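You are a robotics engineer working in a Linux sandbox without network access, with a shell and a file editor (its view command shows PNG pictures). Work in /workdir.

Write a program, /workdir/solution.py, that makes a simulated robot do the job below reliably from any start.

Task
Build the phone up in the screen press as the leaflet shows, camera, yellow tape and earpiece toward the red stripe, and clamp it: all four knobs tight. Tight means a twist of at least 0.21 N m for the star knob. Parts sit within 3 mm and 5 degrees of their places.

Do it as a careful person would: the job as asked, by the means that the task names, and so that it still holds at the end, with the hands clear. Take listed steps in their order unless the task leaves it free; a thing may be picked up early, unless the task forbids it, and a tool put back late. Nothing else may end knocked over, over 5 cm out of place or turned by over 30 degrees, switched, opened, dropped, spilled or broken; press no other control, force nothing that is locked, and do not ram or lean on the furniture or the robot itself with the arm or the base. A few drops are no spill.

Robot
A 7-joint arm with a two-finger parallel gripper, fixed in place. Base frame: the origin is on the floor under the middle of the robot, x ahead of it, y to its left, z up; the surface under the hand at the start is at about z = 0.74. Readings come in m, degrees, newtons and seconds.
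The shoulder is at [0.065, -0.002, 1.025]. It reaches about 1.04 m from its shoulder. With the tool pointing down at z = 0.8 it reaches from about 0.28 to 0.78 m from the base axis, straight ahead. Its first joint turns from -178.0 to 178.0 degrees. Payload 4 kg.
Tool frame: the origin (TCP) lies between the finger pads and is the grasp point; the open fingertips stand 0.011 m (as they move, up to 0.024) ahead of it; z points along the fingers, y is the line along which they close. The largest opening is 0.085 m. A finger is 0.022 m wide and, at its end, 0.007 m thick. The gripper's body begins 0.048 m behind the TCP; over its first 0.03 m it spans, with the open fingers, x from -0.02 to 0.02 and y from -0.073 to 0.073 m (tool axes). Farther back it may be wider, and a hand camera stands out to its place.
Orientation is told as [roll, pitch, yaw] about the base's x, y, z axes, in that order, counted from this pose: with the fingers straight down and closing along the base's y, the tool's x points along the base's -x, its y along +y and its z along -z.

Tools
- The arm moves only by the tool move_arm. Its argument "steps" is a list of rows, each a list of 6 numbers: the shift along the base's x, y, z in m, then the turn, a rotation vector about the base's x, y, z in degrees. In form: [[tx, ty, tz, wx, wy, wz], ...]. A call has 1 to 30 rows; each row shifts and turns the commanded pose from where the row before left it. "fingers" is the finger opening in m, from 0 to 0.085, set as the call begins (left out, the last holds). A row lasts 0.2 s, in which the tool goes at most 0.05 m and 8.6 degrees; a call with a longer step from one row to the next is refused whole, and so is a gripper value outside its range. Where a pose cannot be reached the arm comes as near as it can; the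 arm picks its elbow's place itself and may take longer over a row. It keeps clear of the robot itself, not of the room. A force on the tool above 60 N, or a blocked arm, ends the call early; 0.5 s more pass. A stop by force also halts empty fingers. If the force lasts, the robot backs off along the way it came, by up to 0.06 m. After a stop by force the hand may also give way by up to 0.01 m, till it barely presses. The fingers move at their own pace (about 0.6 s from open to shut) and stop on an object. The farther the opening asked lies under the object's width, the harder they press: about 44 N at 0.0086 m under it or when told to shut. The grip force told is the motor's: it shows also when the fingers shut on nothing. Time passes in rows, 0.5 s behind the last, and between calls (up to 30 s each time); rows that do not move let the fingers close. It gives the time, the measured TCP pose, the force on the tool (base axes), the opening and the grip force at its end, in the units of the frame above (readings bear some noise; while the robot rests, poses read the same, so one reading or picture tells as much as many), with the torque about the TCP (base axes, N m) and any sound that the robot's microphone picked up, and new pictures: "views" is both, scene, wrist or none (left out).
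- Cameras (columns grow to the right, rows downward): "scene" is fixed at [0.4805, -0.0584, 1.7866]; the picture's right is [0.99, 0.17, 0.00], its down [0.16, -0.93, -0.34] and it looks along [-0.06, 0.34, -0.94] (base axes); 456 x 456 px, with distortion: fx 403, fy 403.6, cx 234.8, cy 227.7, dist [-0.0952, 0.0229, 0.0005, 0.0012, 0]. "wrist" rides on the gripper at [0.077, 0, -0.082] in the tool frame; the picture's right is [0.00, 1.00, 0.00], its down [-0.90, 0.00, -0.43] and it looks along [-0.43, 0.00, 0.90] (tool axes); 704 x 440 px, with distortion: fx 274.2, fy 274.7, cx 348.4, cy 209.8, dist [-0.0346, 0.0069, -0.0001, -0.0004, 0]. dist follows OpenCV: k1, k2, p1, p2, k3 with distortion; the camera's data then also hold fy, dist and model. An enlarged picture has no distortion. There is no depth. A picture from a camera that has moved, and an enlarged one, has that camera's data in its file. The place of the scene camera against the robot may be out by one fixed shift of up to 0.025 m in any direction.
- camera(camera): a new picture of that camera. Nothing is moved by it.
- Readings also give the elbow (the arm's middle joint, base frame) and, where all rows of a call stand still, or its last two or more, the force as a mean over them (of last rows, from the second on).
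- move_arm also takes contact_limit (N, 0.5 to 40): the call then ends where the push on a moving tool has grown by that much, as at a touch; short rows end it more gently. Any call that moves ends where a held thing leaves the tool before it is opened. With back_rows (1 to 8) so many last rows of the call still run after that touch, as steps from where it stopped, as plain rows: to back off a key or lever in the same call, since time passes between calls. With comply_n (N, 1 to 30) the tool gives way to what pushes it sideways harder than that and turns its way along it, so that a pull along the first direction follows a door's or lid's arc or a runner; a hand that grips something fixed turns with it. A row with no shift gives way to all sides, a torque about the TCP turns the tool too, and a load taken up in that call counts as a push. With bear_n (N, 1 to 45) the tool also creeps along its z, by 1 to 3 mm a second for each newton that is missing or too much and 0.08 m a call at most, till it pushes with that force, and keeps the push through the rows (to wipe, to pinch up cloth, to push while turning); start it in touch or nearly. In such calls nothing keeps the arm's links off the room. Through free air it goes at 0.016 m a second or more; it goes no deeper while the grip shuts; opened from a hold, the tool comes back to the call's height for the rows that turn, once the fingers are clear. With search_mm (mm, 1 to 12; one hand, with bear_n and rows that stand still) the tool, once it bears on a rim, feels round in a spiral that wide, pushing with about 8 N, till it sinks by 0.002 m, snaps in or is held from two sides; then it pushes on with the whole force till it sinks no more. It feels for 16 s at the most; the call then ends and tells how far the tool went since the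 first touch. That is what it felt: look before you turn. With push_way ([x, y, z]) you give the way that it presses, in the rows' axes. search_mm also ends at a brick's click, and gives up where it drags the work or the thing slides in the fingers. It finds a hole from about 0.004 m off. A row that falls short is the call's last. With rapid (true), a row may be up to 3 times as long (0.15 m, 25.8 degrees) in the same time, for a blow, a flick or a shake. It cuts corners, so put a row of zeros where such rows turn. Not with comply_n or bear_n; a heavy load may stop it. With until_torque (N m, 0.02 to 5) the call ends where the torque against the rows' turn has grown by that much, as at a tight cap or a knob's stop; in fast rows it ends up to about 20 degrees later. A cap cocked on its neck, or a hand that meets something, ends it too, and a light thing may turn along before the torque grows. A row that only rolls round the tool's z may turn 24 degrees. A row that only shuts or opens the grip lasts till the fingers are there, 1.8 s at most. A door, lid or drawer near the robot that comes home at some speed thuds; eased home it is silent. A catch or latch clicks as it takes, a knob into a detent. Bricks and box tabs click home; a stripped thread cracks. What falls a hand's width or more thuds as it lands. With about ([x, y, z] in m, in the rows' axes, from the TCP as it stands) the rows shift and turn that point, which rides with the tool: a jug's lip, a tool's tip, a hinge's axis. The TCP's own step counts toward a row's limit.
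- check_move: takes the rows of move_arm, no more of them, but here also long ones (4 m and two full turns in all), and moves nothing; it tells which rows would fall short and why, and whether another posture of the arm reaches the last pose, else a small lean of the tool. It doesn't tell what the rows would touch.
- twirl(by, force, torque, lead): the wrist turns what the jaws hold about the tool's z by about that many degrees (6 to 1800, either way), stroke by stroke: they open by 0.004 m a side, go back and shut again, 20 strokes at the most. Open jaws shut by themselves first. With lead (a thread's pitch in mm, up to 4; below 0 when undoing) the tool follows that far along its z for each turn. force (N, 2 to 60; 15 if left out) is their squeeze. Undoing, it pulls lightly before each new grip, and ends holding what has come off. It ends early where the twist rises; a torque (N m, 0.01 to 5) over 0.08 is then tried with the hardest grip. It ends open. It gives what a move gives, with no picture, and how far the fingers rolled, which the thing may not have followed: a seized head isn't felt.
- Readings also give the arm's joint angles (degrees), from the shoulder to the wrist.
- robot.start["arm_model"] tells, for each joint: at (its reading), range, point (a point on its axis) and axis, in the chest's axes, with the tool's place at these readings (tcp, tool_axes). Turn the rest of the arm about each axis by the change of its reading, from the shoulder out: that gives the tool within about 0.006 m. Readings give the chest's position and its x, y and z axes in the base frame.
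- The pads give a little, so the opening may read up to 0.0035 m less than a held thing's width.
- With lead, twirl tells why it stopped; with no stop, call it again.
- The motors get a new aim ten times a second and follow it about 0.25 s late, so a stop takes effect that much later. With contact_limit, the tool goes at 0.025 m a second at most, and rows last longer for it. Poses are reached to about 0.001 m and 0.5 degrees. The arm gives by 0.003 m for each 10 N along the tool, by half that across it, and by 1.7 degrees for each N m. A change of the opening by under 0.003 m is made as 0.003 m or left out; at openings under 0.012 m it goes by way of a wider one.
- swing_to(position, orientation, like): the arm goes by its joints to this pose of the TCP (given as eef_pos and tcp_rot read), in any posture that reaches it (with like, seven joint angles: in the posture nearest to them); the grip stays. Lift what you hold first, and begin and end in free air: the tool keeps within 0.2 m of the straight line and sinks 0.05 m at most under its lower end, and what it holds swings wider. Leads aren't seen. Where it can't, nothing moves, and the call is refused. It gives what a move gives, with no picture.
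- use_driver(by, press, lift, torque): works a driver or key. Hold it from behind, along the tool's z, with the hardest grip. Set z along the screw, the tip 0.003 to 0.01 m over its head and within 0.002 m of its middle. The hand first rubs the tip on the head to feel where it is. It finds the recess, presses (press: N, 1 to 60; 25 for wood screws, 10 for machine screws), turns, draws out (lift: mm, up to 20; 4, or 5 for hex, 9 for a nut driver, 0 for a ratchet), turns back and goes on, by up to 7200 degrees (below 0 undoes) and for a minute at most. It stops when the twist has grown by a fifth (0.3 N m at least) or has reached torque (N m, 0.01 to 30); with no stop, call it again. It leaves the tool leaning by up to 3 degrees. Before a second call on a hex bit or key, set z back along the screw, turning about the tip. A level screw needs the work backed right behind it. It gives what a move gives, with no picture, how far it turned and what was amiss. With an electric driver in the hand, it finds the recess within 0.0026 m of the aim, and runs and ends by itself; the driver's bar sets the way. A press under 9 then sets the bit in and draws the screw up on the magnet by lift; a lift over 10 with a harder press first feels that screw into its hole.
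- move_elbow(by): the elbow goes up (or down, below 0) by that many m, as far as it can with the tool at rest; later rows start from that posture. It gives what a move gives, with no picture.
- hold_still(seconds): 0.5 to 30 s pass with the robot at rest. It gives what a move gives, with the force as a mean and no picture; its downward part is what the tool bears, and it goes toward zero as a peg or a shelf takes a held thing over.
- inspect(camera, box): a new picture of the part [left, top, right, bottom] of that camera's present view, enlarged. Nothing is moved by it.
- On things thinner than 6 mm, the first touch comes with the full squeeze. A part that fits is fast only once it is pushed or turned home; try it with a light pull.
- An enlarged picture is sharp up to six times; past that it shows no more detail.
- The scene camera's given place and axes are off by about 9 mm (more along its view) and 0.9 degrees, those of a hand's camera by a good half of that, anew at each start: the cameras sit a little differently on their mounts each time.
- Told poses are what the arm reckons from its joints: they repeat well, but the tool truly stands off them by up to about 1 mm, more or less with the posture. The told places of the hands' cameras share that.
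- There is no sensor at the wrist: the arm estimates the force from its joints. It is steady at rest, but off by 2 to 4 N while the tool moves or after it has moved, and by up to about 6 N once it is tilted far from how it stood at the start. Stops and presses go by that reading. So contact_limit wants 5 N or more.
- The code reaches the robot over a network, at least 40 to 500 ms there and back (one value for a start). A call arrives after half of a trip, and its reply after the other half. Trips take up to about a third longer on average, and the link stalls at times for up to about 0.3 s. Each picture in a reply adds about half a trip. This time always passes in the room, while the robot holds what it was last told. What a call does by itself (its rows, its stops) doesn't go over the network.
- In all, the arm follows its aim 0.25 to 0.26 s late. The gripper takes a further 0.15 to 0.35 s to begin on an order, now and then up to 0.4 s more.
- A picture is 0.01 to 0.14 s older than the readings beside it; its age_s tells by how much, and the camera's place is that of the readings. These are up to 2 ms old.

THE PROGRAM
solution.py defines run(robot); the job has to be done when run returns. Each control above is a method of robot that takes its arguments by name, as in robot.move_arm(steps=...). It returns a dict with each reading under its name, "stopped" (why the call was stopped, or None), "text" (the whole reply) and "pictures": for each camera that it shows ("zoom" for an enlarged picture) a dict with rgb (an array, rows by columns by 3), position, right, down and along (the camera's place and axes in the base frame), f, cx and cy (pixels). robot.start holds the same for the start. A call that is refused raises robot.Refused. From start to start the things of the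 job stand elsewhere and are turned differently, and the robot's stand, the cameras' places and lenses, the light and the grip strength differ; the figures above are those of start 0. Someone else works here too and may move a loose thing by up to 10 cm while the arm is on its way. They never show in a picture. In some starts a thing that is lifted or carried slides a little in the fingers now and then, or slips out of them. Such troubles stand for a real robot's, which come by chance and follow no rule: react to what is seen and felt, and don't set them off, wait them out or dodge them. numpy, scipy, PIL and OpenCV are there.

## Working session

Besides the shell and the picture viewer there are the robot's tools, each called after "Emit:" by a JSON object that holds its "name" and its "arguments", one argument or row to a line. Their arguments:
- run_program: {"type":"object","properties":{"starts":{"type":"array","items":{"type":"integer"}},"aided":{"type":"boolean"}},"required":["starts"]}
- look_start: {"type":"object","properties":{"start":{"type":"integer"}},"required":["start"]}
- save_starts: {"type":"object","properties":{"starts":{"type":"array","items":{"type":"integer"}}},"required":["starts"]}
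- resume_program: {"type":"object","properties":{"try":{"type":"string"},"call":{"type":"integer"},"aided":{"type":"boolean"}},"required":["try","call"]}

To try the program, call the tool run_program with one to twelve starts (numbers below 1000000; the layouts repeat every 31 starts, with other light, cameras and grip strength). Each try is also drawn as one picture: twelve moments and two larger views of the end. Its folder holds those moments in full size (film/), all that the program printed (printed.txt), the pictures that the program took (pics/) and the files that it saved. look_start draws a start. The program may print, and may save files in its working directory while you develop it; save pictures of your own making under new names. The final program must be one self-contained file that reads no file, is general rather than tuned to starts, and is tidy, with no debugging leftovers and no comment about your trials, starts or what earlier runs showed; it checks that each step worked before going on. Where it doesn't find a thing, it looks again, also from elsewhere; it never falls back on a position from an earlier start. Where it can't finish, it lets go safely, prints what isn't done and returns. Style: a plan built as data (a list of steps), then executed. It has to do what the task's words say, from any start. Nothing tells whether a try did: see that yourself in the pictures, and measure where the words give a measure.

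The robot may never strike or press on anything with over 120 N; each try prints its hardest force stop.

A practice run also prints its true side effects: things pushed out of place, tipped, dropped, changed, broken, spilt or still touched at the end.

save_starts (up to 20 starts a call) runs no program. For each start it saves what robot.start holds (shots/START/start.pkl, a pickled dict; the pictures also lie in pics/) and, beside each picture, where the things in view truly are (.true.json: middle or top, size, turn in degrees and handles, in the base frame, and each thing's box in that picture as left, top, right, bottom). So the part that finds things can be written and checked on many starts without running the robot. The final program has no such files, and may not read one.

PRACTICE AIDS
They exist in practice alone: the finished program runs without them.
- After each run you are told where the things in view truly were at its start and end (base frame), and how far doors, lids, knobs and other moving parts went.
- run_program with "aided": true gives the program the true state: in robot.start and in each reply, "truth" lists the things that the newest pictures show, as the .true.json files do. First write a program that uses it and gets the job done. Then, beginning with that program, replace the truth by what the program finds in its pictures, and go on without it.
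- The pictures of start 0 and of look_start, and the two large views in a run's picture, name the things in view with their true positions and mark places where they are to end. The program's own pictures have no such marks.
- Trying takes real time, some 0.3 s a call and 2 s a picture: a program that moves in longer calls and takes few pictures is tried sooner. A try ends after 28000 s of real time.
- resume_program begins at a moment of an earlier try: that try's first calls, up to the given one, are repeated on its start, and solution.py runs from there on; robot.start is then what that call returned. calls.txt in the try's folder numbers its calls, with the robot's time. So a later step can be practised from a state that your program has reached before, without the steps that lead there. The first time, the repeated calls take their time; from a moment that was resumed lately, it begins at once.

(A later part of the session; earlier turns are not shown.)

Emit:
{"name": "run_program", "arguments": {
  "starts": [1157,1188,1219,1127,1128,1129,1130]
}}

```text
start 1157: the program ran to its end; ended at 2624 s after 1198 calls; force stops 0; side effects: none; picture: runs/080_start1157/film.png
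truly, at the start (base frame, m): gold phone housing middle [0.156, 0.477, 0.76], turned -35.0 degrees; blue logic board middle [0.052, 0.586, 0.758], turned -35.0 degrees; flat phone battery middle [0.115, 0.676, 0.758], turned -35.0 degrees; new phone screen middle [0.207, 0.551, 0.758], turned -35.0 degrees; orange pressure pad middle [0.259, 0.624, 0.76], turned -35.0 degrees; blue corner stop middle [0.359, 0.159, 0.751], turned 128.0 degrees; blue corner stop middle [0.305, 0.231, 0.751], turned -122.0 degrees; blue corner stop middle [0.438, 0.084, 0.746], turned -101.0 degrees; blue corner stop middle [0.46, 0.192, 0.758], turned -13.0 degrees; clamp bar middle [0.553, 0.26, 0.761], turned -45.0 degrees; clamp bar middle [0.593, 0.22, 0.761], turned -45.0 degrees; yellow spacer middle [0.407, 0.139, 0.753], turned 91.0 degrees; yellow spacer middle [0.677, 0.064, 0.753], turned 57.0 degrees; yellow spacer middle [0.549, -0.001, 0.753], turned -31.0 degrees; yellow spacer middle [0.381, 0.212, 0.745], turned -160.0 degrees; star knob middle [0.695, -0.073, 0.75], turned -65.0 degrees
truly, at the end (base frame, m): gold phone housing middle [0.403, 0.36, 0.762], turned -45.0 degrees; new phone screen middle [0.403, 0.36, 0.767], turned -45.0 degrees; orange pressure pad middle [0.404, 0.361, 0.774], turned -45.0 degrees; blue corner stop middle [0.466, 0.337, 0.761], turned -45.0 degrees; blue corner stop middle [0.426, 0.297, 0.76], turned -135.0 degrees; blue corner stop middle [0.34, 0.384, 0.76], turned 135.0 degrees; blue corner stop middle [0.38, 0.424, 0.761], turned 47.0 degrees; clamp bar middle [0.381, 0.384, 0.783], turned -45.0 degrees; clamp bar middle [0.426, 0.338, 0.783], turned 135.0 degrees; yellow spacer middle [0.459, 0.371, 0.793], turned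 107.0 degrees; yellow spacer middle [0.414, 0.417, 0.793], turned 41.0 degrees; yellow spacer middle [0.393, 0.305, 0.793], turned 149.0 degrees; yellow spacer middle [0.348, 0.35, 0.793], turned -56.0 degrees; star knob middle [0.347, 0.35, 0.808], turned 114.0 degrees; star knob middle [0.414, 0.416, 0.808], turned 119.0 degrees; star knob middle [0.459, 0.371, 0.808], turned 144.0 degrees
done: survey
done: corner stops
done: housing
done: logic board
done: battery
done: screen
done: pressure pad
done: clamp bars
done: spacers
done: star knobs
done: clamp

start 1188: the program ran to its end; ended at 2682 s after 1252 calls; force stops 0; side effects: none; picture: runs/080_start1188/film.png
truly, at the start (base frame, m): gold phone housing middle [0.156, 0.477, 0.76], turned -35.0 degrees; blue logic board middle [0.052, 0.586, 0.758], turned -35.0 degrees; flat phone battery middle [0.115, 0.676, 0.758], turned -35.0 degrees; new phone screen middle [0.207, 0.551, 0.758], turned -35.0 degrees; orange pressure pad middle [0.259, 0.624, 0.76], turned -35.0 degrees; blue corner stop middle [0.359, 0.159, 0.751], turned 128.0 degrees; blue corner stop middle [0.305, 0.231, 0.751], turned -122.0 degrees; blue corner stop middle [0.438, 0.084, 0.746], turned -101.0 degrees; blue corner stop middle [0.46, 0.192, 0.758], turned -13.0 degrees; clamp bar middle [0.553, 0.26, 0.761], turned -45.0 degrees; clamp bar middle [0.593, 0.22, 0.761], turned -45.0 degrees; yellow spacer middle [0.407, 0.139, 0.753], turned 91.0 degrees; yellow spacer middle [0.677, 0.064, 0.753], turned 57.0 degrees; yellow spacer middle [0.549, -0.001, 0.753], turned -31.0 degrees; yellow spacer middle [0.381, 0.212, 0.745], turned -160.0 degrees; star knob middle [0.695, -0.073, 0.75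], turned -65.0 degrees
truly, at the end (base frame, m): gold phone housing middle [0.403, 0.361, 0.762], turned -45.0 degrees; new phone screen middle [0.403, 0.361, 0.767], turned -45.0 degrees; orange pressure pad middle [0.403, 0.36, 0.774], turned 134.0 degrees; blue corner stop middle [0.426, 0.297, 0.76], turned -134.0 degrees; blue corner stop middle [0.466, 0.337, 0.76], turned -45.0 degrees; blue corner stop middle [0.34, 0.384, 0.76], turned 136.0 degrees; blue corner stop middle [0.38, 0.424, 0.76], turned 45.0 degrees; clamp bar middle [0.38, 0.384, 0.783], turned 135.0 degrees; clamp bar middle [0.426, 0.338, 0.783], turned 135.0 degrees; yellow spacer middle [0.46, 0.372, 0.793], turned -81.0 degrees; yellow spacer middle [0.393, 0.306, 0.793], turned 148.0 degrees; yellow spacer middle [0.413, 0.417, 0.793], turned 110.0 degrees; star knob middle [0.347, 0.35, 0.808], turned 107.0 degrees; star knob middle [0.393, 0.305, 0.808], turned -126.0 degrees; star knob middle [0.459, 0.371, 0.808], turned -93.0 degrees; star knob middle [0.414, 0.416, 0.808], turned -64.0 degrees
done: survey
done: corner stops
done: housing
done: logic board
done: battery
done: screen
done: pressure pad
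done: clamp bars
spacers: the part slipped out of the fingers; trying again
done: spacers
done: star knobs
done: clamp

start 1219: the program ran to its end; ended at 2506 s after 1204 calls; force stops 0; side effects: none; picture: runs/080_start1219/film.png
truly, at the start (base frame, m): gold phone housing middle [0.156, 0.477, 0.76], turned -35.0 degrees; blue logic board middle [0.052, 0.586, 0.758], turned -35.0 degrees; flat phone battery middle [0.115, 0.676, 0.758], turned -35.0 degrees; new phone screen middle [0.207, 0.551, 0.758], turned -35.0 degrees; orange pressure pad middle [0.259, 0.624, 0.76], turned -35.0 degrees; blue corner stop middle [0.359, 0.159, 0.751], turned 128.0 degrees; blue corner stop middle [0.305, 0.231, 0.751], turned -122.0 degrees; blue corner stop middle [0.438, 0.084, 0.746], turned -101.0 degrees; blue corner stop middle [0.46, 0.192, 0.758], turned -13.0 degrees; clamp bar middle [0.553, 0.26, 0.761], turned -45.0 degrees; clamp bar middle [0.593, 0.22, 0.761], turned -45.0 degrees; yellow spacer middle [0.407, 0.139, 0.753], turned 91.0 degrees; yellow spacer middle [0.677, 0.064, 0.753], turned 57.0 degrees; yellow spacer middle [0.549, -0.001, 0.753], turned -31.0 degrees; yellow spacer middle [0.381, 0.212, 0.745], turned -160.0 degrees; star knob middle [0.695, -0.073, 0.75], turned -65.0 degrees
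truly, at the end (base frame, m): gold phone housing middle [0.403, 0.36, 0.762], turned -45.0 degrees; new phone screen middle [0.404, 0.361, 0.767], turned -45.0 degrees; orange pressure pad middle [0.403, 0.361, 0.774], turned 135.0 degrees; blue corner stop middle [0.466, 0.337, 0.76], turned -45.0 degrees; blue corner stop middle [0.34, 0.384, 0.76], turned 135.0 degrees; blue corner stop middle [0.427, 0.298, 0.76], turned -135.0 degrees; blue corner stop middle [0.38, 0.424, 0.76], turned 45.0 degrees; clamp bar middle [0.381, 0.382, 0.783], turned -45.0 degrees; clamp bar middle [0.426, 0.338, 0.783], turned -45.0 degrees; yellow spacer middle [0.393, 0.305, 0.793], turned 71.0 degrees; yellow spacer middle [0.414, 0.417, 0.793], turned 143.0 degrees; yellow spacer middle [0.46, 0.372, 0.793], turned -27.0 degrees; yellow spacer middle [0.348, 0.351, 0.793], turned 89.0 degrees; star knob middle [0.347, 0.35, 0.808], turned -155.0 degrees; star knob middle [0.393, 0.305, 0.808], turned 84.0 degrees; star knob middle [0.459, 0.371, 0.808], turned -92.0 degrees
done: survey
done: corner stops
done: housing
done: logic board
done: battery
done: screen
done: pressure pad
done: clamp bars
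done: spacers
done: star knobs
done: clamp

start 1127: the program ran to its end; ended at 2485 s after 1257 calls; force stops 0; side effects: none; picture: runs/080_start1127/film.png
truly, at the start (base frame, m): gold phone housing middle [0.245, 0.451, 0.76], turned -48.0 degrees; blue logic board middle [0.169, 0.58, 0.758], turned -48.0 degrees; flat phone battery middle [0.251, 0.654, 0.758], turned -48.0 degrees; new phone screen middle [0.312, 0.511, 0.758], turned -48.0 degrees; orange pressure pad middle [0.379, 0.571, 0.76], turned -48.0 degrees; blue corner stop middle [0.888, 0.038, 0.751], turned 170.0 degrees; blue corner stop middle [0.456, 0.24, 0.751], turned -13.0 degrees; blue corner stop middle [0.588, 0.14, 0.754], turned 171.0 degrees; blue corner stop middle [0.709, -0.09, 0.749], turned -67.0 degrees; clamp bar middle [0.659, 0.225, 0.761], turned -45.0 degrees; clamp bar middle [0.699, 0.185, 0.761], turned -45.0 degrees; yellow spacer middle [0.621, 0.378, 0.745], turned 3.0 degrees; yellow spacer middle [0.826, 0.126, 0.753], turned -29.0 degrees; yellow spacer middle [0.602, 0.239, 0.747], turned 170.0 degrees; yellow spacer middle [0.748, 0.16, 0.753], turned 146.0 degrees; star knob middle [0.656, 0.092, 0.758], turned 102.0 degrees
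truly, at the end (base frame, m): gold phone housing middle [0.509, 0.325, 0.762], turned -45.0 degrees; new phone screen middle [0.51, 0.325, 0.767], turned -45.0 degrees; orange pressure pad middle [0.509, 0.324, 0.774], turned 135.0 degrees; blue corner stop middle [0.446, 0.348, 0.76], turned 135.0 degrees; blue corner stop middle [0.572, 0.302, 0.76], turned -45.0 degrees; blue corner stop middle [0.486, 0.388, 0.76], turned 45.0 degrees; blue corner stop middle [0.533, 0.262, 0.76], turned -135.0 degrees; clamp bar middle [0.487, 0.347, 0.783], turned 135.0 degrees; clamp bar middle [0.532, 0.303, 0.783], turned -45.0 degrees; yellow spacer middle [0.499, 0.27, 0.793], turned -34.0 degrees; yellow spacer middle [0.454, 0.315, 0.793], turned -63.0 degrees; yellow spacer middle [0.519, 0.38, 0.793], turned -100.0 degrees; yellow spacer middle [0.566, 0.336, 0.793], turned -3.0 degrees; star knob middle [0.52, 0.381, 0.808], turned 55.0 degrees; star knob middle [0.499, 0.269, 0.808], turned 81.0 degrees; star knob middle [0.565, 0.336, 0.808], turned 146.0 degrees
done: survey
done: corner stops
done: housing
done: logic board
done: battery
done: screen
done: pressure pad
done: clamp bars
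done: spacers
done: star knobs
done: clamp

start 1128: the program ran to its end; ended at 2345 s after 1161 calls; force stops 0; side effects: none; picture: runs/080_start1128/film.png
truly, at the start (base frame, m): gold phone housing middle [0.125, 0.431, 0.76], turned -42.0 degrees; blue logic board middle [0.036, 0.551, 0.758], turned -42.0 degrees; flat phone battery middle [0.109, 0.633, 0.758], turned -42.0 degrees; new phone screen middle [0.185, 0.498, 0.758], turned -42.0 degrees; orange pressure pad middle [0.245, 0.565, 0.76], turned -42.0 degrees; blue corner stop middle [0.264, 0.226, 0.751], turned 26.0 degrees; blue corner stop middle [0.664, 0.015, 0.751], turned -44.0 degrees; blue corner stop middle [0.482, 0.129, 0.759], turned -136.0 degrees; blue corner stop middle [0.329, 0.111, 0.748], turned 46.0 degrees; clamp bar middle [0.482, 0.26, 0.761], turned -45.0 degrees; clamp bar middle [0.522, 0.221, 0.761], turned -45.0 degrees; yellow spacer middle [0.641, 0.08, 0.753], turned -149.0 degrees; yellow spacer middle [0.596, 0.325, 0.745], turned 88.0 degrees; yellow spacer middle [0.705, 0.069, 0.745], turned 59.0 degrees; yellow spacer middle [0.518, 0.119, 0.753], turned 52.0 degrees; star knob middle [0.598, 0.044, 0.758], turned -166.0 degrees
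truly, at the end (base frame, m): gold phone housing middle [0.333, 0.361, 0.762], turned -45.0 degrees; new phone screen middle [0.333, 0.361, 0.767], turned -45.0 degrees; orange pressure pad middle [0.332, 0.36, 0.774], turned 135.0 degrees; blue corner stop middle [0.269, 0.384, 0.76], turned 136.0 degrees; blue corner stop middle [0.309, 0.424, 0.76], turned 45.0 degrees; blue corner stop middle [0.356, 0.297, 0.761], turned -135.0 degrees; blue corner stop middle [0.396, 0.337, 0.76], turned -45.0 degrees; clamp bar middle [0.31, 0.383, 0.783], turned 135.0 degrees; clamp bar middle [0.355, 0.338, 0.783], turned 135.0 degrees; yellow spacer middle [0.388, 0.371, 0.793], turned -179.0 degrees; yellow spacer middle [0.277, 0.35, 0.793], turned 55.0 degrees; yellow spacer middle [0.322, 0.305, 0.793], turned 3.0 degrees; yellow spacer middle [0.342, 0.416, 0.793], turned 154.0 degrees; star knob middle [0.277, 0.35, 0.808], turned 8.0 degrees; star knob middle [0.343, 0.416, 0.808], turned -65.0 degrees; star knob middle [0.388, 0.371, 0.808], turned 44.0 degrees
done: survey
done: corner stops
done: housing
done: logic board
done: battery
done: screen
done: pressure pad
done: clamp bars
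done: spacers
done: star knobs
done: clamp

start 1129: the program ran to its end; ended at 2436 s after 1176 calls; force stops 0; side effects: none; picture: runs/080_start1129/film.png
truly, at the start (base frame, m): gold phone housing middle [0.253, 0.294, 0.76], turned -44.0 degrees; blue logic board middle [0.168, 0.418, 0.758], turned -44.0 degrees; flat phone battery middle [0.245, 0.497, 0.758], turned -44.0 degrees; new phone screen middle [0.316, 0.359, 0.758], turned -44.0 degrees; orange pressure pad middle [0.378, 0.424, 0.76], turned -44.0 degrees; blue corner stop middle [0.32, 0.111, 0.751], turned 7.0 degrees; blue corner stop middle [0.807, 0.028, 0.759], turned 161.0 degrees; blue corner stop middle [0.476, 0.041, 0.751], turned -43.0 degrees; blue corner stop middle [0.586, -0.134, 0.746], turned -163.0 degrees; clamp bar middle [0.624, 0.119, 0.761], turned -45.0 degrees; clamp bar middle [0.663, 0.079, 0.761], turned -45.0 degrees; yellow spacer middle [0.615, -0.052, 0.753], turned 50.0 degrees; yellow spacer middle [0.677, -0.012, 0.753], turned 140.0 degrees; yellow spacer middle [0.452, 0.07, 0.745], turned 128.0 degrees; yellow spacer middle [0.469, -0.005, 0.749], turned -78.0 degrees; star knob middle [0.525, 0.332, 0.75], turned 121.0 degrees
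truly, at the end (base frame, m): gold phone housing middle [0.474, 0.219, 0.762], turned -45.0 degrees; new phone screen middle [0.474, 0.219, 0.767], turned -45.0 degrees; orange pressure pad middle [0.474, 0.219, 0.774], turned -45.0 degrees; blue corner stop middle [0.497, 0.156, 0.76], turned -135.0 degrees; blue corner stop middle [0.411, 0.242, 0.76], turned 135.0 degrees; blue corner stop middle [0.537, 0.196, 0.76], turned -45.0 degrees; blue corner stop middle [0.451, 0.283, 0.76], turned 46.0 degrees; clamp bar middle [0.451, 0.242, 0.783], turned 135.0 degrees; clamp bar middle [0.496, 0.196, 0.783], turned 135.0 degrees; yellow spacer middle [0.418, 0.209, 0.793], turned 28.0 degrees; yellow spacer middle [0.485, 0.275, 0.793], turned 174.0 degrees; yellow spacer middle [0.464, 0.164, 0.793], turned 22.0 degrees; yellow spacer middle [0.529, 0.23, 0.793], turned 8.0 degrees; star knob middle [0.53, 0.23, 0.808], turned -37.0 degrees; star knob middle [0.463, 0.163, 0.808], turned 178.0 degrees; star knob middle [0.484, 0.275, 0.808], turned 116.0 degrees
done: survey
done: corner stops
done: housing
done: logic board
done: battery
done: screen
done: pressure pad
done: clamp bars
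done: spacers
done: star knobs
done: clamp

start 1130: the program ran to its end; ended at 2406 s after 1176 calls; force stops 0; side effects: none; picture: runs/080_start1130/film.png
truly, at the start (base frame, m): gold phone housing middle [0.152, 0.503, 0.76], turned -43.0 degrees; blue logic board middle [0.065, 0.625, 0.758], turned -43.0 degrees; flat phone battery middle [0.141, 0.705, 0.758], turned -43.0 degrees; new phone screen middle [0.213, 0.568, 0.758], turned -43.0 degrees; orange pressure pad middle [0.275, 0.634, 0.76], turned -43.0 degrees; blue corner stop middle [0.334, 0.258, 0.751], turned 179.0 degrees; blue corner stop middle [0.765, 0.153, 0.751], turned -99.0 degrees; blue corner stop middle [0.508, 0.347, 0.746], turned 145.0 degrees; blue corner stop middle [0.696, 0.382, 0.748], turned 132.0 degrees; clamp bar middle [0.583, 0.34, 0.761], turned -47.0 degrees; clamp bar middle [0.621, 0.299, 0.761], turned -47.0 degrees; yellow spacer middle [0.518, 0.466, 0.745], turned -63.0 degrees; yellow spacer middle [0.318, 0.376, 0.745], turned -62.0 degrees; yellow spacer middle [0.303, 0.309, 0.745], turned 122.0 degrees; yellow spacer middle [0.607, -0.006, 0.745], turned 75.0 degrees; star knob middle [0.443, 0.51, 0.75], turned -139.0 degrees
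truly, at the end (base frame, m): gold phone housing middle [0.403, 0.431, 0.762], turned -45.0 degrees; new phone screen middle [0.403, 0.432, 0.767], turned -45.0 degrees; orange pressure pad middle [0.403, 0.431, 0.774], turned 135.0 degrees; blue corner stop middle [0.466, 0.408, 0.76], turned -44.0 degrees; blue corner stop middle [0.34, 0.455, 0.76], turned 135.0 degrees; blue corner stop middle [0.38, 0.494, 0.76], turned 46.0 degrees; blue corner stop middle [0.426, 0.368, 0.76], turned -135.0 degrees; clamp bar middle [0.381, 0.454, 0.783], turned -45.0 degrees; clamp bar middle [0.426, 0.409, 0.783], turned 134.0 degrees; yellow spacer middle [0.459, 0.442, 0.793], turned -38.0 degrees; yellow spacer middle [0.414, 0.487, 0.793], turned 158.0 degrees; star knob middle [0.459, 0.442, 0.808], turned -153.0 degrees; star knob middle [0.414, 0.487, 0.808], turned -36.0 degrees; star knob middle [0.392, 0.375, 0.808], turned 23.0 degrees; star knob middle [0.347, 0.421, 0.808], turned 56.0 degrees; phone parts board middle [0.168, 0.611, 0.748], turned -43.0 degrees
done: survey
done: corner stops
done: housing
done: logic board
done: battery
done: screen
done: pressure pad
done: clamp bars
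done: spacers
done: star knobs
done: clamp
```

Emit:
{"name": "run_program", "arguments": {
  "starts": [1131,1132,1134,1135,1136,1137,1138]
}}

```text
start 1131: the program ran to its end; ended at 2848 s after 1414 calls; force stops 0; side effects: none; picture: runs/081_start1131/film.png
truly, at the start (base frame, m): gold phone housing middle [0.273, 0.439, 0.76], turned -41.0 degrees; blue logic board middle [0.181, 0.558, 0.758], turned -41.0 degrees; flat phone battery middle [0.253, 0.641, 0.758], turned -41.0 degrees; new phone screen middle [0.332, 0.507, 0.758], turned -41.0 degrees; orange pressure pad middle [0.39, 0.575, 0.76], turned -41.0 degrees; blue corner stop middle [0.291, 0.294, 0.751], turned -170.0 degrees; blue corner stop middle [0.459, 0.215, 0.754], turned 120.0 degrees; blue corner stop middle [0.479, 0.188, 0.746], turned 171.0 degrees; blue corner stop middle [0.696, -0.027, 0.751], turned -71.0 degrees; clamp bar middle [0.624, 0.26, 0.761], turned -45.0 degrees; clamp bar middle [0.663, 0.22, 0.761], turned -45.0 degrees; yellow spacer middle [0.617, 0.352, 0.745], turned -107.0 degrees; yellow spacer middle [0.718, -0.07, 0.745], turned -162.0 degrees; yellow spacer middle [0.382, 0.304, 0.745], turned -95.0 degrees; yellow spacer middle [0.507, 0.201, 0.749], turned 46.0 degrees; star knob middle [0.842, 0.227, 0.75], turned -57.0 degrees
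truly, at the end (base frame, m): gold phone housing middle [0.474, 0.36, 0.762], turned -45.0 degrees; new phone screen middle [0.474, 0.361, 0.767], turned -45.0 degrees; orange pressure pad middle [0.474, 0.361, 0.774], turned -45.0 degrees; blue corner stop middle [0.497, 0.297, 0.76], turned -135.0 degrees; blue corner stop middle [0.45, 0.424, 0.76], turned 44.0 degrees; blue corner stop middle [0.537, 0.337, 0.76], turned -45.0 degrees; blue corner stop middle [0.411, 0.384, 0.76], turned 135.0 degrees; clamp bar middle [0.452, 0.383, 0.783], turned 135.0 degrees; clamp bar middle [0.497, 0.338, 0.783], turned -45.0 degrees; yellow spacer middle [0.464, 0.305, 0.793], turned -49.0 degrees; yellow spacer middle [0.53, 0.372, 0.793], turned 101.0 degrees; yellow spacer middle [0.484, 0.416, 0.793], turned -63.0 degrees; star knob middle [0.53, 0.371, 0.808], turned 113.0 degrees; star knob middle [0.484, 0.416, 0.808], turned 142.0 degrees; star knob middle [0.463, 0.305, 0.808], turned 171.0 degrees; star knob middle [0.418, 0.35, 0.808], turned -97.0 degrees
done: survey
corner stops: the part is not in the fingers; trying again
done: corner stops
done: housing
done: logic board
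done: battery
done: screen
done: pressure pad
done: clamp bars
done: spacers
done: star knobs
done: clamp

start 1132: the program ran to its end; ended at 2628 s after 1191 calls; force stops 0; side effects: none; picture: runs/081_start1132/film.png
truly, at the start (base frame, m): gold phone housing middle [0.221, 0.391, 0.76], turned -39.0 degrees; blue logic board middle [0.125, 0.506, 0.758], turned -39.0 degrees; flat phone battery middle [0.194, 0.592, 0.758], turned -39.0 degrees; new phone screen middle [0.277, 0.461, 0.758], turned -39.0 degrees; orange pressure pad middle [0.334, 0.531, 0.76], turned -39.0 degrees; blue corner stop middle [0.714, -0.054, 0.751], turned 22.0 degrees; blue corner stop middle [0.616, 0.331, 0.751], turned 161.0 degrees; blue corner stop middle [0.696, 0.279, 0.746], turned -172.0 degrees; blue corner stop middle [0.497, 0.192, 0.748], turned -167.0 degrees; clamp bar middle [0.588, 0.225, 0.761], turned -45.0 degrees; clamp bar middle [0.628, 0.185, 0.761], turned -45.0 degrees; yellow spacer middle [0.773, 0.263, 0.745], turned -97.0 degrees; yellow spacer middle [0.626, 0.039, 0.753], turned -11.0 degrees; yellow spacer middle [0.445, 0.2, 0.745], turned 101.0 degrees; yellow spacer middle [0.783, 0.097, 0.753], turned 110.0 degrees; star knob middle [0.316, 0.237, 0.75], turned -82.0 degrees
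truly, at the end (base frame, m): gold phone housing middle [0.438, 0.325, 0.762], turned -45.0 degrees; new phone screen middle [0.439, 0.326, 0.767], turned -45.0 degrees; orange pressure pad middle [0.438, 0.325, 0.774], turned 136.0 degrees; blue corner stop middle [0.502, 0.302, 0.76], turned -45.0 degrees; blue corner stop middle [0.415, 0.388, 0.76], turned 45.0 degrees; blue corner stop middle [0.375, 0.348, 0.76], turned 135.0 degrees; blue corner stop middle [0.462, 0.262, 0.76], turned -134.0 degrees; clamp bar middle [0.415, 0.348, 0.783], turned -45.0 degrees; clamp bar middle [0.461, 0.303, 0.783], turned -45.0 degrees; yellow spacer middle [0.495, 0.335, 0.793], turned 113.0 degrees; yellow spacer middle [0.429, 0.27, 0.793], turned -130.0 degrees; yellow spacer middle [0.449, 0.381, 0.793], turned 105.0 degrees; star knob middle [0.449, 0.381, 0.808], turned 38.0 degrees; star knob middle [0.494, 0.336, 0.808], turned -62.0 degrees; star knob middle [0.383, 0.315, 0.808], turned -37.0 degrees; star knob middle [0.428, 0.269, 0.808], turned -134.0 degrees
done: survey
done: corner stops
done: housing
done: logic board
done: battery
done: screen
done: pressure pad
done: clamp bars
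done: spacers
done: star knobs
done: clamp

start 1134: the program ran to its end; ended at 2672 s after 1300 calls; force stops 0; side effects: none; picture: runs/081_start1134/film.png
truly, at the start (base frame, m): gold phone housing middle [0.27, 0.382, 0.76], turned -42.0 degrees; blue logic board middle [0.18, 0.502, 0.758], turned -42.0 degrees; flat phone battery middle [0.253, 0.585, 0.758], turned -42.0 degrees; new phone screen middle [0.329, 0.45, 0.758], turned -42.0 degrees; orange pressure pad middle [0.389, 0.517, 0.76], turned -42.0 degrees; blue corner stop middle [0.673, -0.135, 0.751], turned -78.0 degrees; blue corner stop middle [0.577, 0.296, 0.75], turned -105.0 degrees; blue corner stop middle [0.442, 0.121, 0.746], turned 20.0 degrees; blue corner stop middle [0.672, 0.02, 0.759], turned -41.0 degrees; clamp bar middle [0.624, 0.189, 0.761], turned -45.0 degrees; clamp bar middle [0.663, 0.15, 0.761], turned -45.0 degrees; yellow spacer middle [0.5, 0.432, 0.745], turned -89.0 degrees; yellow spacer middle [0.848, -0.098, 0.745], turned -54.0 degrees; yellow spacer middle [0.571, 0.099, 0.753], turned -119.0 degrees; yellow spacer middle [0.882, 0.117, 0.745], turned 79.0 degrees; star knob middle [0.601, 0.334, 0.75], turned 96.0 degrees
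truly, at the end (base frame, m): gold phone housing middle [0.474, 0.29, 0.762], turned -45.0 degrees; new phone screen middle [0.474, 0.289, 0.767], turned -45.0 degrees; orange pressure pad middle [0.474, 0.29, 0.774], turned 136.0 degrees; blue corner stop middle [0.497, 0.226, 0.76], turned -135.0 degrees; blue corner stop middle [0.411, 0.313, 0.76], turned 135.0 degrees; blue corner stop middle [0.537, 0.266, 0.76], turned -45.0 degrees; blue corner stop middle [0.451, 0.353, 0.76], turned 45.0 degrees; clamp bar middle [0.452, 0.313, 0.783], turned 135.0 degrees; clamp bar middle [0.497, 0.267, 0.783], turned 135.0 degrees; yellow spacer middle [0.464, 0.234, 0.793], turned -111.0 degrees; yellow spacer middle [0.419, 0.28, 0.793], turned -157.0 degrees; yellow spacer middle [0.53, 0.301, 0.793], turned 164.0 degrees; yellow spacer middle [0.485, 0.346, 0.793], turned 105.0 degrees; star knob middle [0.418, 0.279, 0.808], turned -127.0 degrees; star knob middle [0.53, 0.3, 0.808], turned -4.0 degrees; star knob middle [0.484, 0.346, 0.808], turned 177.0 degrees
done: survey
done: corner stops
done: housing
done: logic board
done: battery
done: screen
done: pressure pad
done: clamp bars
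done: spacers
done: star knobs
done: clamp

start 1135: the program ran to its end; ended at 2418 s after 1113 calls; force stops 0; side effects: none; picture: runs/081_start1135/film.png
truly, at the start (base frame, m): gold phone housing middle [0.146, 0.558, 0.76], turned -51.0 degrees; blue logic board middle [0.077, 0.691, 0.758], turned -51.0 degrees; flat phone battery middle [0.162, 0.76, 0.758], turned -51.0 degrees; new phone screen middle [0.216, 0.615, 0.758], turned -51.0 degrees; orange pressure pad middle [0.286, 0.672, 0.76], turned -51.0 degrees; blue corner stop middle [0.632, 0.148, 0.759], turned -142.0 degrees; blue corner stop middle [0.706, 0.194, 0.759], turned -123.0 degrees; blue corner stop middle [0.64, 0.029, 0.751], turned -110.0 degrees; blue corner stop middle [0.522, 0.074, 0.746], turned -30.0 degrees; clamp bar middle [0.553, 0.331, 0.761], turned -45.0 degrees; clamp bar middle [0.593, 0.291, 0.761], turned -45.0 degrees; yellow spacer middle [0.723, 0.249, 0.753], turned -131.0 degrees; yellow spacer middle [0.651, 0.223, 0.753], turned -96.0 degrees; yellow spacer middle [0.606, 0.213, 0.753], turned 80.0 degrees; yellow spacer middle [0.734, 0.413, 0.745], turned -44.0 degrees; star knob middle [0.413, 0.275, 0.75], turned -22.0 degrees
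truly, at the end (base frame, m): gold phone housing middle [0.403, 0.43, 0.762], turned -45.0 degrees; new phone screen middle [0.403, 0.432, 0.767], turned -45.0 degrees; orange pressure pad middle [0.403, 0.432, 0.774], turned 135.0 degrees; blue corner stop middle [0.466, 0.408, 0.76], turned -45.0 degrees; blue corner stop middle [0.427, 0.368, 0.76], turned -135.0 degrees; blue corner stop middle [0.34, 0.454, 0.76], turned 134.0 degrees; blue corner stop middle [0.38, 0.495, 0.76], turned 45.0 degrees; clamp bar middle [0.381, 0.454, 0.783], turned -45.0 degrees; clamp bar middle [0.426, 0.408, 0.783], turned -45.0 degrees; yellow spacer middle [0.393, 0.376, 0.793], turned -115.0 degrees; yellow spacer middle [0.414, 0.487, 0.793], turned 142.0 degrees; yellow spacer middle [0.347, 0.421, 0.793], turned 132.0 degrees; yellow spacer middle [0.459, 0.441, 0.793], turned 113.0 degrees; star knob middle [0.393, 0.375, 0.808], turned 114.0 degrees; star knob middle [0.414, 0.487, 0.808], turned 110.0 degrees; star knob middle [0.459, 0.442, 0.808], turned -8.0 degrees
done: survey
done: corner stops
done: housing
done: logic board
done: battery
done: screen
done: pressure pad
done: clamp bars
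done: spacers
done: star knobs
done: clamp

start 1136: the program ran to its end; ended at 2593 s after 1226 calls; force stops 0; side effects: none; picture: runs/081_start1136/film.png
truly, at the start (base frame, m): gold phone housing middle [0.275, 0.367, 0.76], turned -32.0 degrees; blue logic board middle [0.167, 0.471, 0.758], turned -32.0 degrees; flat phone battery middle [0.225, 0.564, 0.758], turned -32.0 degrees; new phone screen middle [0.323, 0.443, 0.758], turned -32.0 degrees; orange pressure pad middle [0.371, 0.519, 0.76], turned -32.0 degrees; blue corner stop middle [0.586, 0.374, 0.751], turned 94.0 degrees; blue corner stop middle [0.477, 0.04, 0.751], turned 40.0 degrees; blue corner stop middle [0.74, -0.139, 0.746], turned 153.0 degrees; blue corner stop middle [0.771, -0.027, 0.751], turned -105.0 degrees; clamp bar middle [0.624, 0.189, 0.761], turned -45.0 degrees; clamp bar middle [0.663, 0.15, 0.761], turned -45.0 degrees; yellow spacer middle [0.493, 0.38, 0.745], turned 33.0 degrees; yellow spacer middle [0.431, 0.149, 0.745], turned 132.0 degrees; yellow spacer middle [0.789, 0.027, 0.753], turned 87.0 degrees; yellow spacer middle [0.859, -0.013, 0.745], turned -84.0 degrees; star knob middle [0.621, 0.299, 0.75], turned 66.0 degrees
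truly, at the end (base frame, m): gold phone housing middle [0.474, 0.29, 0.762], turned -45.0 degrees; new phone screen middle [0.474, 0.29, 0.767], turned -45.0 degrees; orange pressure pad middle [0.474, 0.29, 0.774], turned -45.0 degrees; blue corner stop middle [0.451, 0.353, 0.76], turned 46.0 degrees; blue corner stop middle [0.411, 0.313, 0.76], turned 135.0 degrees; blue corner stop middle [0.537, 0.267, 0.76], turned -46.0 degrees; blue corner stop middle [0.497, 0.227, 0.76], turned -135.0 degrees; clamp bar middle [0.452, 0.312, 0.783], turned -45.0 degrees; clamp bar middle [0.496, 0.267, 0.783], turned 135.0 degrees; yellow spacer middle [0.485, 0.346, 0.793], turned 30.0 degrees; yellow spacer middle [0.464, 0.234, 0.793], turned 168.0 degrees; yellow spacer middle [0.418, 0.279, 0.793], turned -115.0 degrees; yellow spacer middle [0.531, 0.301, 0.793], turned -67.0 degrees; star knob middle [0.484, 0.346, 0.808], turned -91.0 degrees; star knob middle [0.418, 0.279, 0.808], turned 114.0 degrees; star knob middle [0.463, 0.234, 0.808], turned 82.0 degrees
done: survey
done: corner stops
done: housing
done: logic board
done: battery
done: screen
done: pressure pad
done: clamp bars
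spacers: the part slipped out of the fingers; trying again
done: spacers
done: star knobs
done: clamp

start 1137: the program ran to its end; ended at 2306 s after 1153 calls; force stops 0; side effects: none; picture: runs/081_start1137/film.png
truly, at the start (base frame, m): gold phone housing middle [0.163, 0.426, 0.76], turned -44.0 degrees; blue logic board middle [0.078, 0.549, 0.758], turned -44.0 degrees; flat phone battery middle [0.154, 0.629, 0.758], turned -44.0 degrees; new phone screen middle [0.226, 0.491, 0.758], turned -44.0 degrees; orange pressure pad middle [0.288, 0.556, 0.76], turned -44.0 degrees; blue corner stop middle [0.253, 0.331, 0.751], turned -127.0 degrees; blue corner stop middle [0.762, 0.045, 0.751], turned -24.0 degrees; blue corner stop middle [0.586, -0.058, 0.748], turned 170.0 degrees; blue corner stop middle [0.592, 0.169, 0.759], turned 47.0 degrees; clamp bar middle [0.553, 0.26, 0.761], turned -45.0 degrees; clamp bar middle [0.593, 0.22, 0.761], turned -45.0 degrees; yellow spacer middle [0.71, -0.009, 0.745], turned -124.0 degrees; yellow spacer middle [0.506, 0.406, 0.745], turned 50.0 degrees; yellow spacer middle [0.324, 0.292, 0.745], turned -171.0 degrees; yellow spacer middle [0.502, 0.179, 0.753], turned 174.0 degrees; star knob middle [0.555, 0.369, 0.75], turned 71.0 degrees
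truly, at the end (base frame, m): gold phone housing middle [0.403, 0.36, 0.762], turned -45.0 degrees; new phone screen middle [0.403, 0.36, 0.767], turned -45.0 degrees; orange pressure pad middle [0.403, 0.361, 0.774], turned -45.0 degrees; blue corner stop middle [0.466, 0.337, 0.76], turned -45.0 degrees; blue corner stop middle [0.426, 0.297, 0.76], turned -135.0 degrees; blue corner stop middle [0.34, 0.384, 0.76], turned 135.0 degrees; blue corner stop middle [0.38, 0.424, 0.76], turned 45.0 degrees; clamp bar middle [0.381, 0.383, 0.783], turned -45.0 degrees; clamp bar middle [0.426, 0.338, 0.783], turned 135.0 degrees; yellow spacer middle [0.393, 0.305, 0.793], turned -147.0 degrees; yellow spacer middle [0.458, 0.371, 0.793], turned -69.0 degrees; yellow spacer middle [0.414, 0.416, 0.793], turned -46.0 degrees; star knob middle [0.459, 0.371, 0.808], turned -96.0 degrees; star knob middle [0.347, 0.35, 0.808], turned 144.0 degrees; star knob middle [0.414, 0.416, 0.808], turned 117.0 degrees; star knob middle [0.393, 0.305, 0.808], turned -68.0 degrees
done: survey
done: corner stops
done: housing
done: logic board
done: battery
done: screen
done: pressure pad
done: clamp bars
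done: spacers
done: star knobs
done: clamp

start 1138: the program ran to its end; ended at 2408 s after 1209 calls; force stops 0; side effects: none; picture: runs/081_start1138/film.png
truly, at the start (base frame, m): gold phone housing middle [0.0, 0.604, 0.76], turned -49.0 degrees; blue logic board middle [-0.073, 0.735, 0.758], turned -49.0 degrees; flat phone battery middle [0.01, 0.807, 0.758], turned -49.0 degrees; new phone screen middle [0.068, 0.663, 0.758], turned -49.0 degrees; orange pressure pad middle [0.136, 0.722, 0.76], turned -49.0 degrees; blue corner stop middle [0.314, 0.201, 0.75], turned 106.0 degrees; blue corner stop middle [0.142, 0.473, 0.751], turned -162.0 degrees; blue corner stop middle [0.535, 0.279, 0.759], turned 6.0 degrees; blue corner stop middle [0.343, 0.307, 0.754], turned -163.0 degrees; clamp bar middle [0.412, 0.402, 0.761], turned -45.0 degrees; clamp bar middle [0.451, 0.362, 0.761], turned -45.0 degrees; yellow spacer middle [0.392, 0.459, 0.745], turned 18.0 degrees; yellow spacer middle [0.463, 0.272, 0.753], turned -46.0 degrees; yellow spacer middle [0.585, 0.141, 0.745], turned 40.0 degrees; yellow spacer middle [0.223, 0.347, 0.745], turned 155.0 degrees; star knob middle [0.39, 0.531, 0.75], turned 28.0 degrees
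truly, at the end (base frame, m): gold phone housing middle [0.262, 0.502, 0.762], turned -45.0 degrees; new phone screen middle [0.262, 0.502, 0.767], turned -45.0 degrees; orange pressure pad middle [0.262, 0.502, 0.774], turned 135.0 degrees; blue corner stop middle [0.325, 0.479, 0.76], turned -45.0 degrees; blue corner stop middle [0.199, 0.526, 0.76], turned 135.0 degrees; blue corner stop middle [0.285, 0.439, 0.76], turned -134.0 degrees; blue corner stop middle [0.238, 0.565, 0.76], turned 45.0 degrees; clamp bar middle [0.239, 0.524, 0.783], turned -45.0 degrees; clamp bar middle [0.284, 0.48, 0.783], turned -45.0 degrees; yellow spacer middle [0.206, 0.492, 0.793], turned 109.0 degrees; yellow spacer middle [0.252, 0.447, 0.793], turned -120.0 degrees; yellow spacer middle [0.273, 0.558, 0.793], turned -19.0 degrees; yellow spacer middle [0.317, 0.512, 0.793], turned 124.0 degrees; star knob middle [0.206, 0.491, 0.808], turned 173.0 degrees; star knob middle [0.318, 0.513, 0.808], turned -126.0 degrees; star knob middle [0.251, 0.446, 0.808], turned 21.0 degrees
done: survey
done: corner stops
done: housing
done: logic board
done: battery
done: screen
done: pressure pad
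done: clamp bars
done: spacers
done: star knobs
done: clamp
```

```bash
cd /workdir; wc -l solution.py; cmp solution.py old/solution_080.py && echo same; python3 -c "import ast;ast.parse(open('solution.py').read());print('ok')"; grep -n "open(\|np.load\|pickle\|truth" solution.py | head
```

```text
2584 solution.py
same
ok
```

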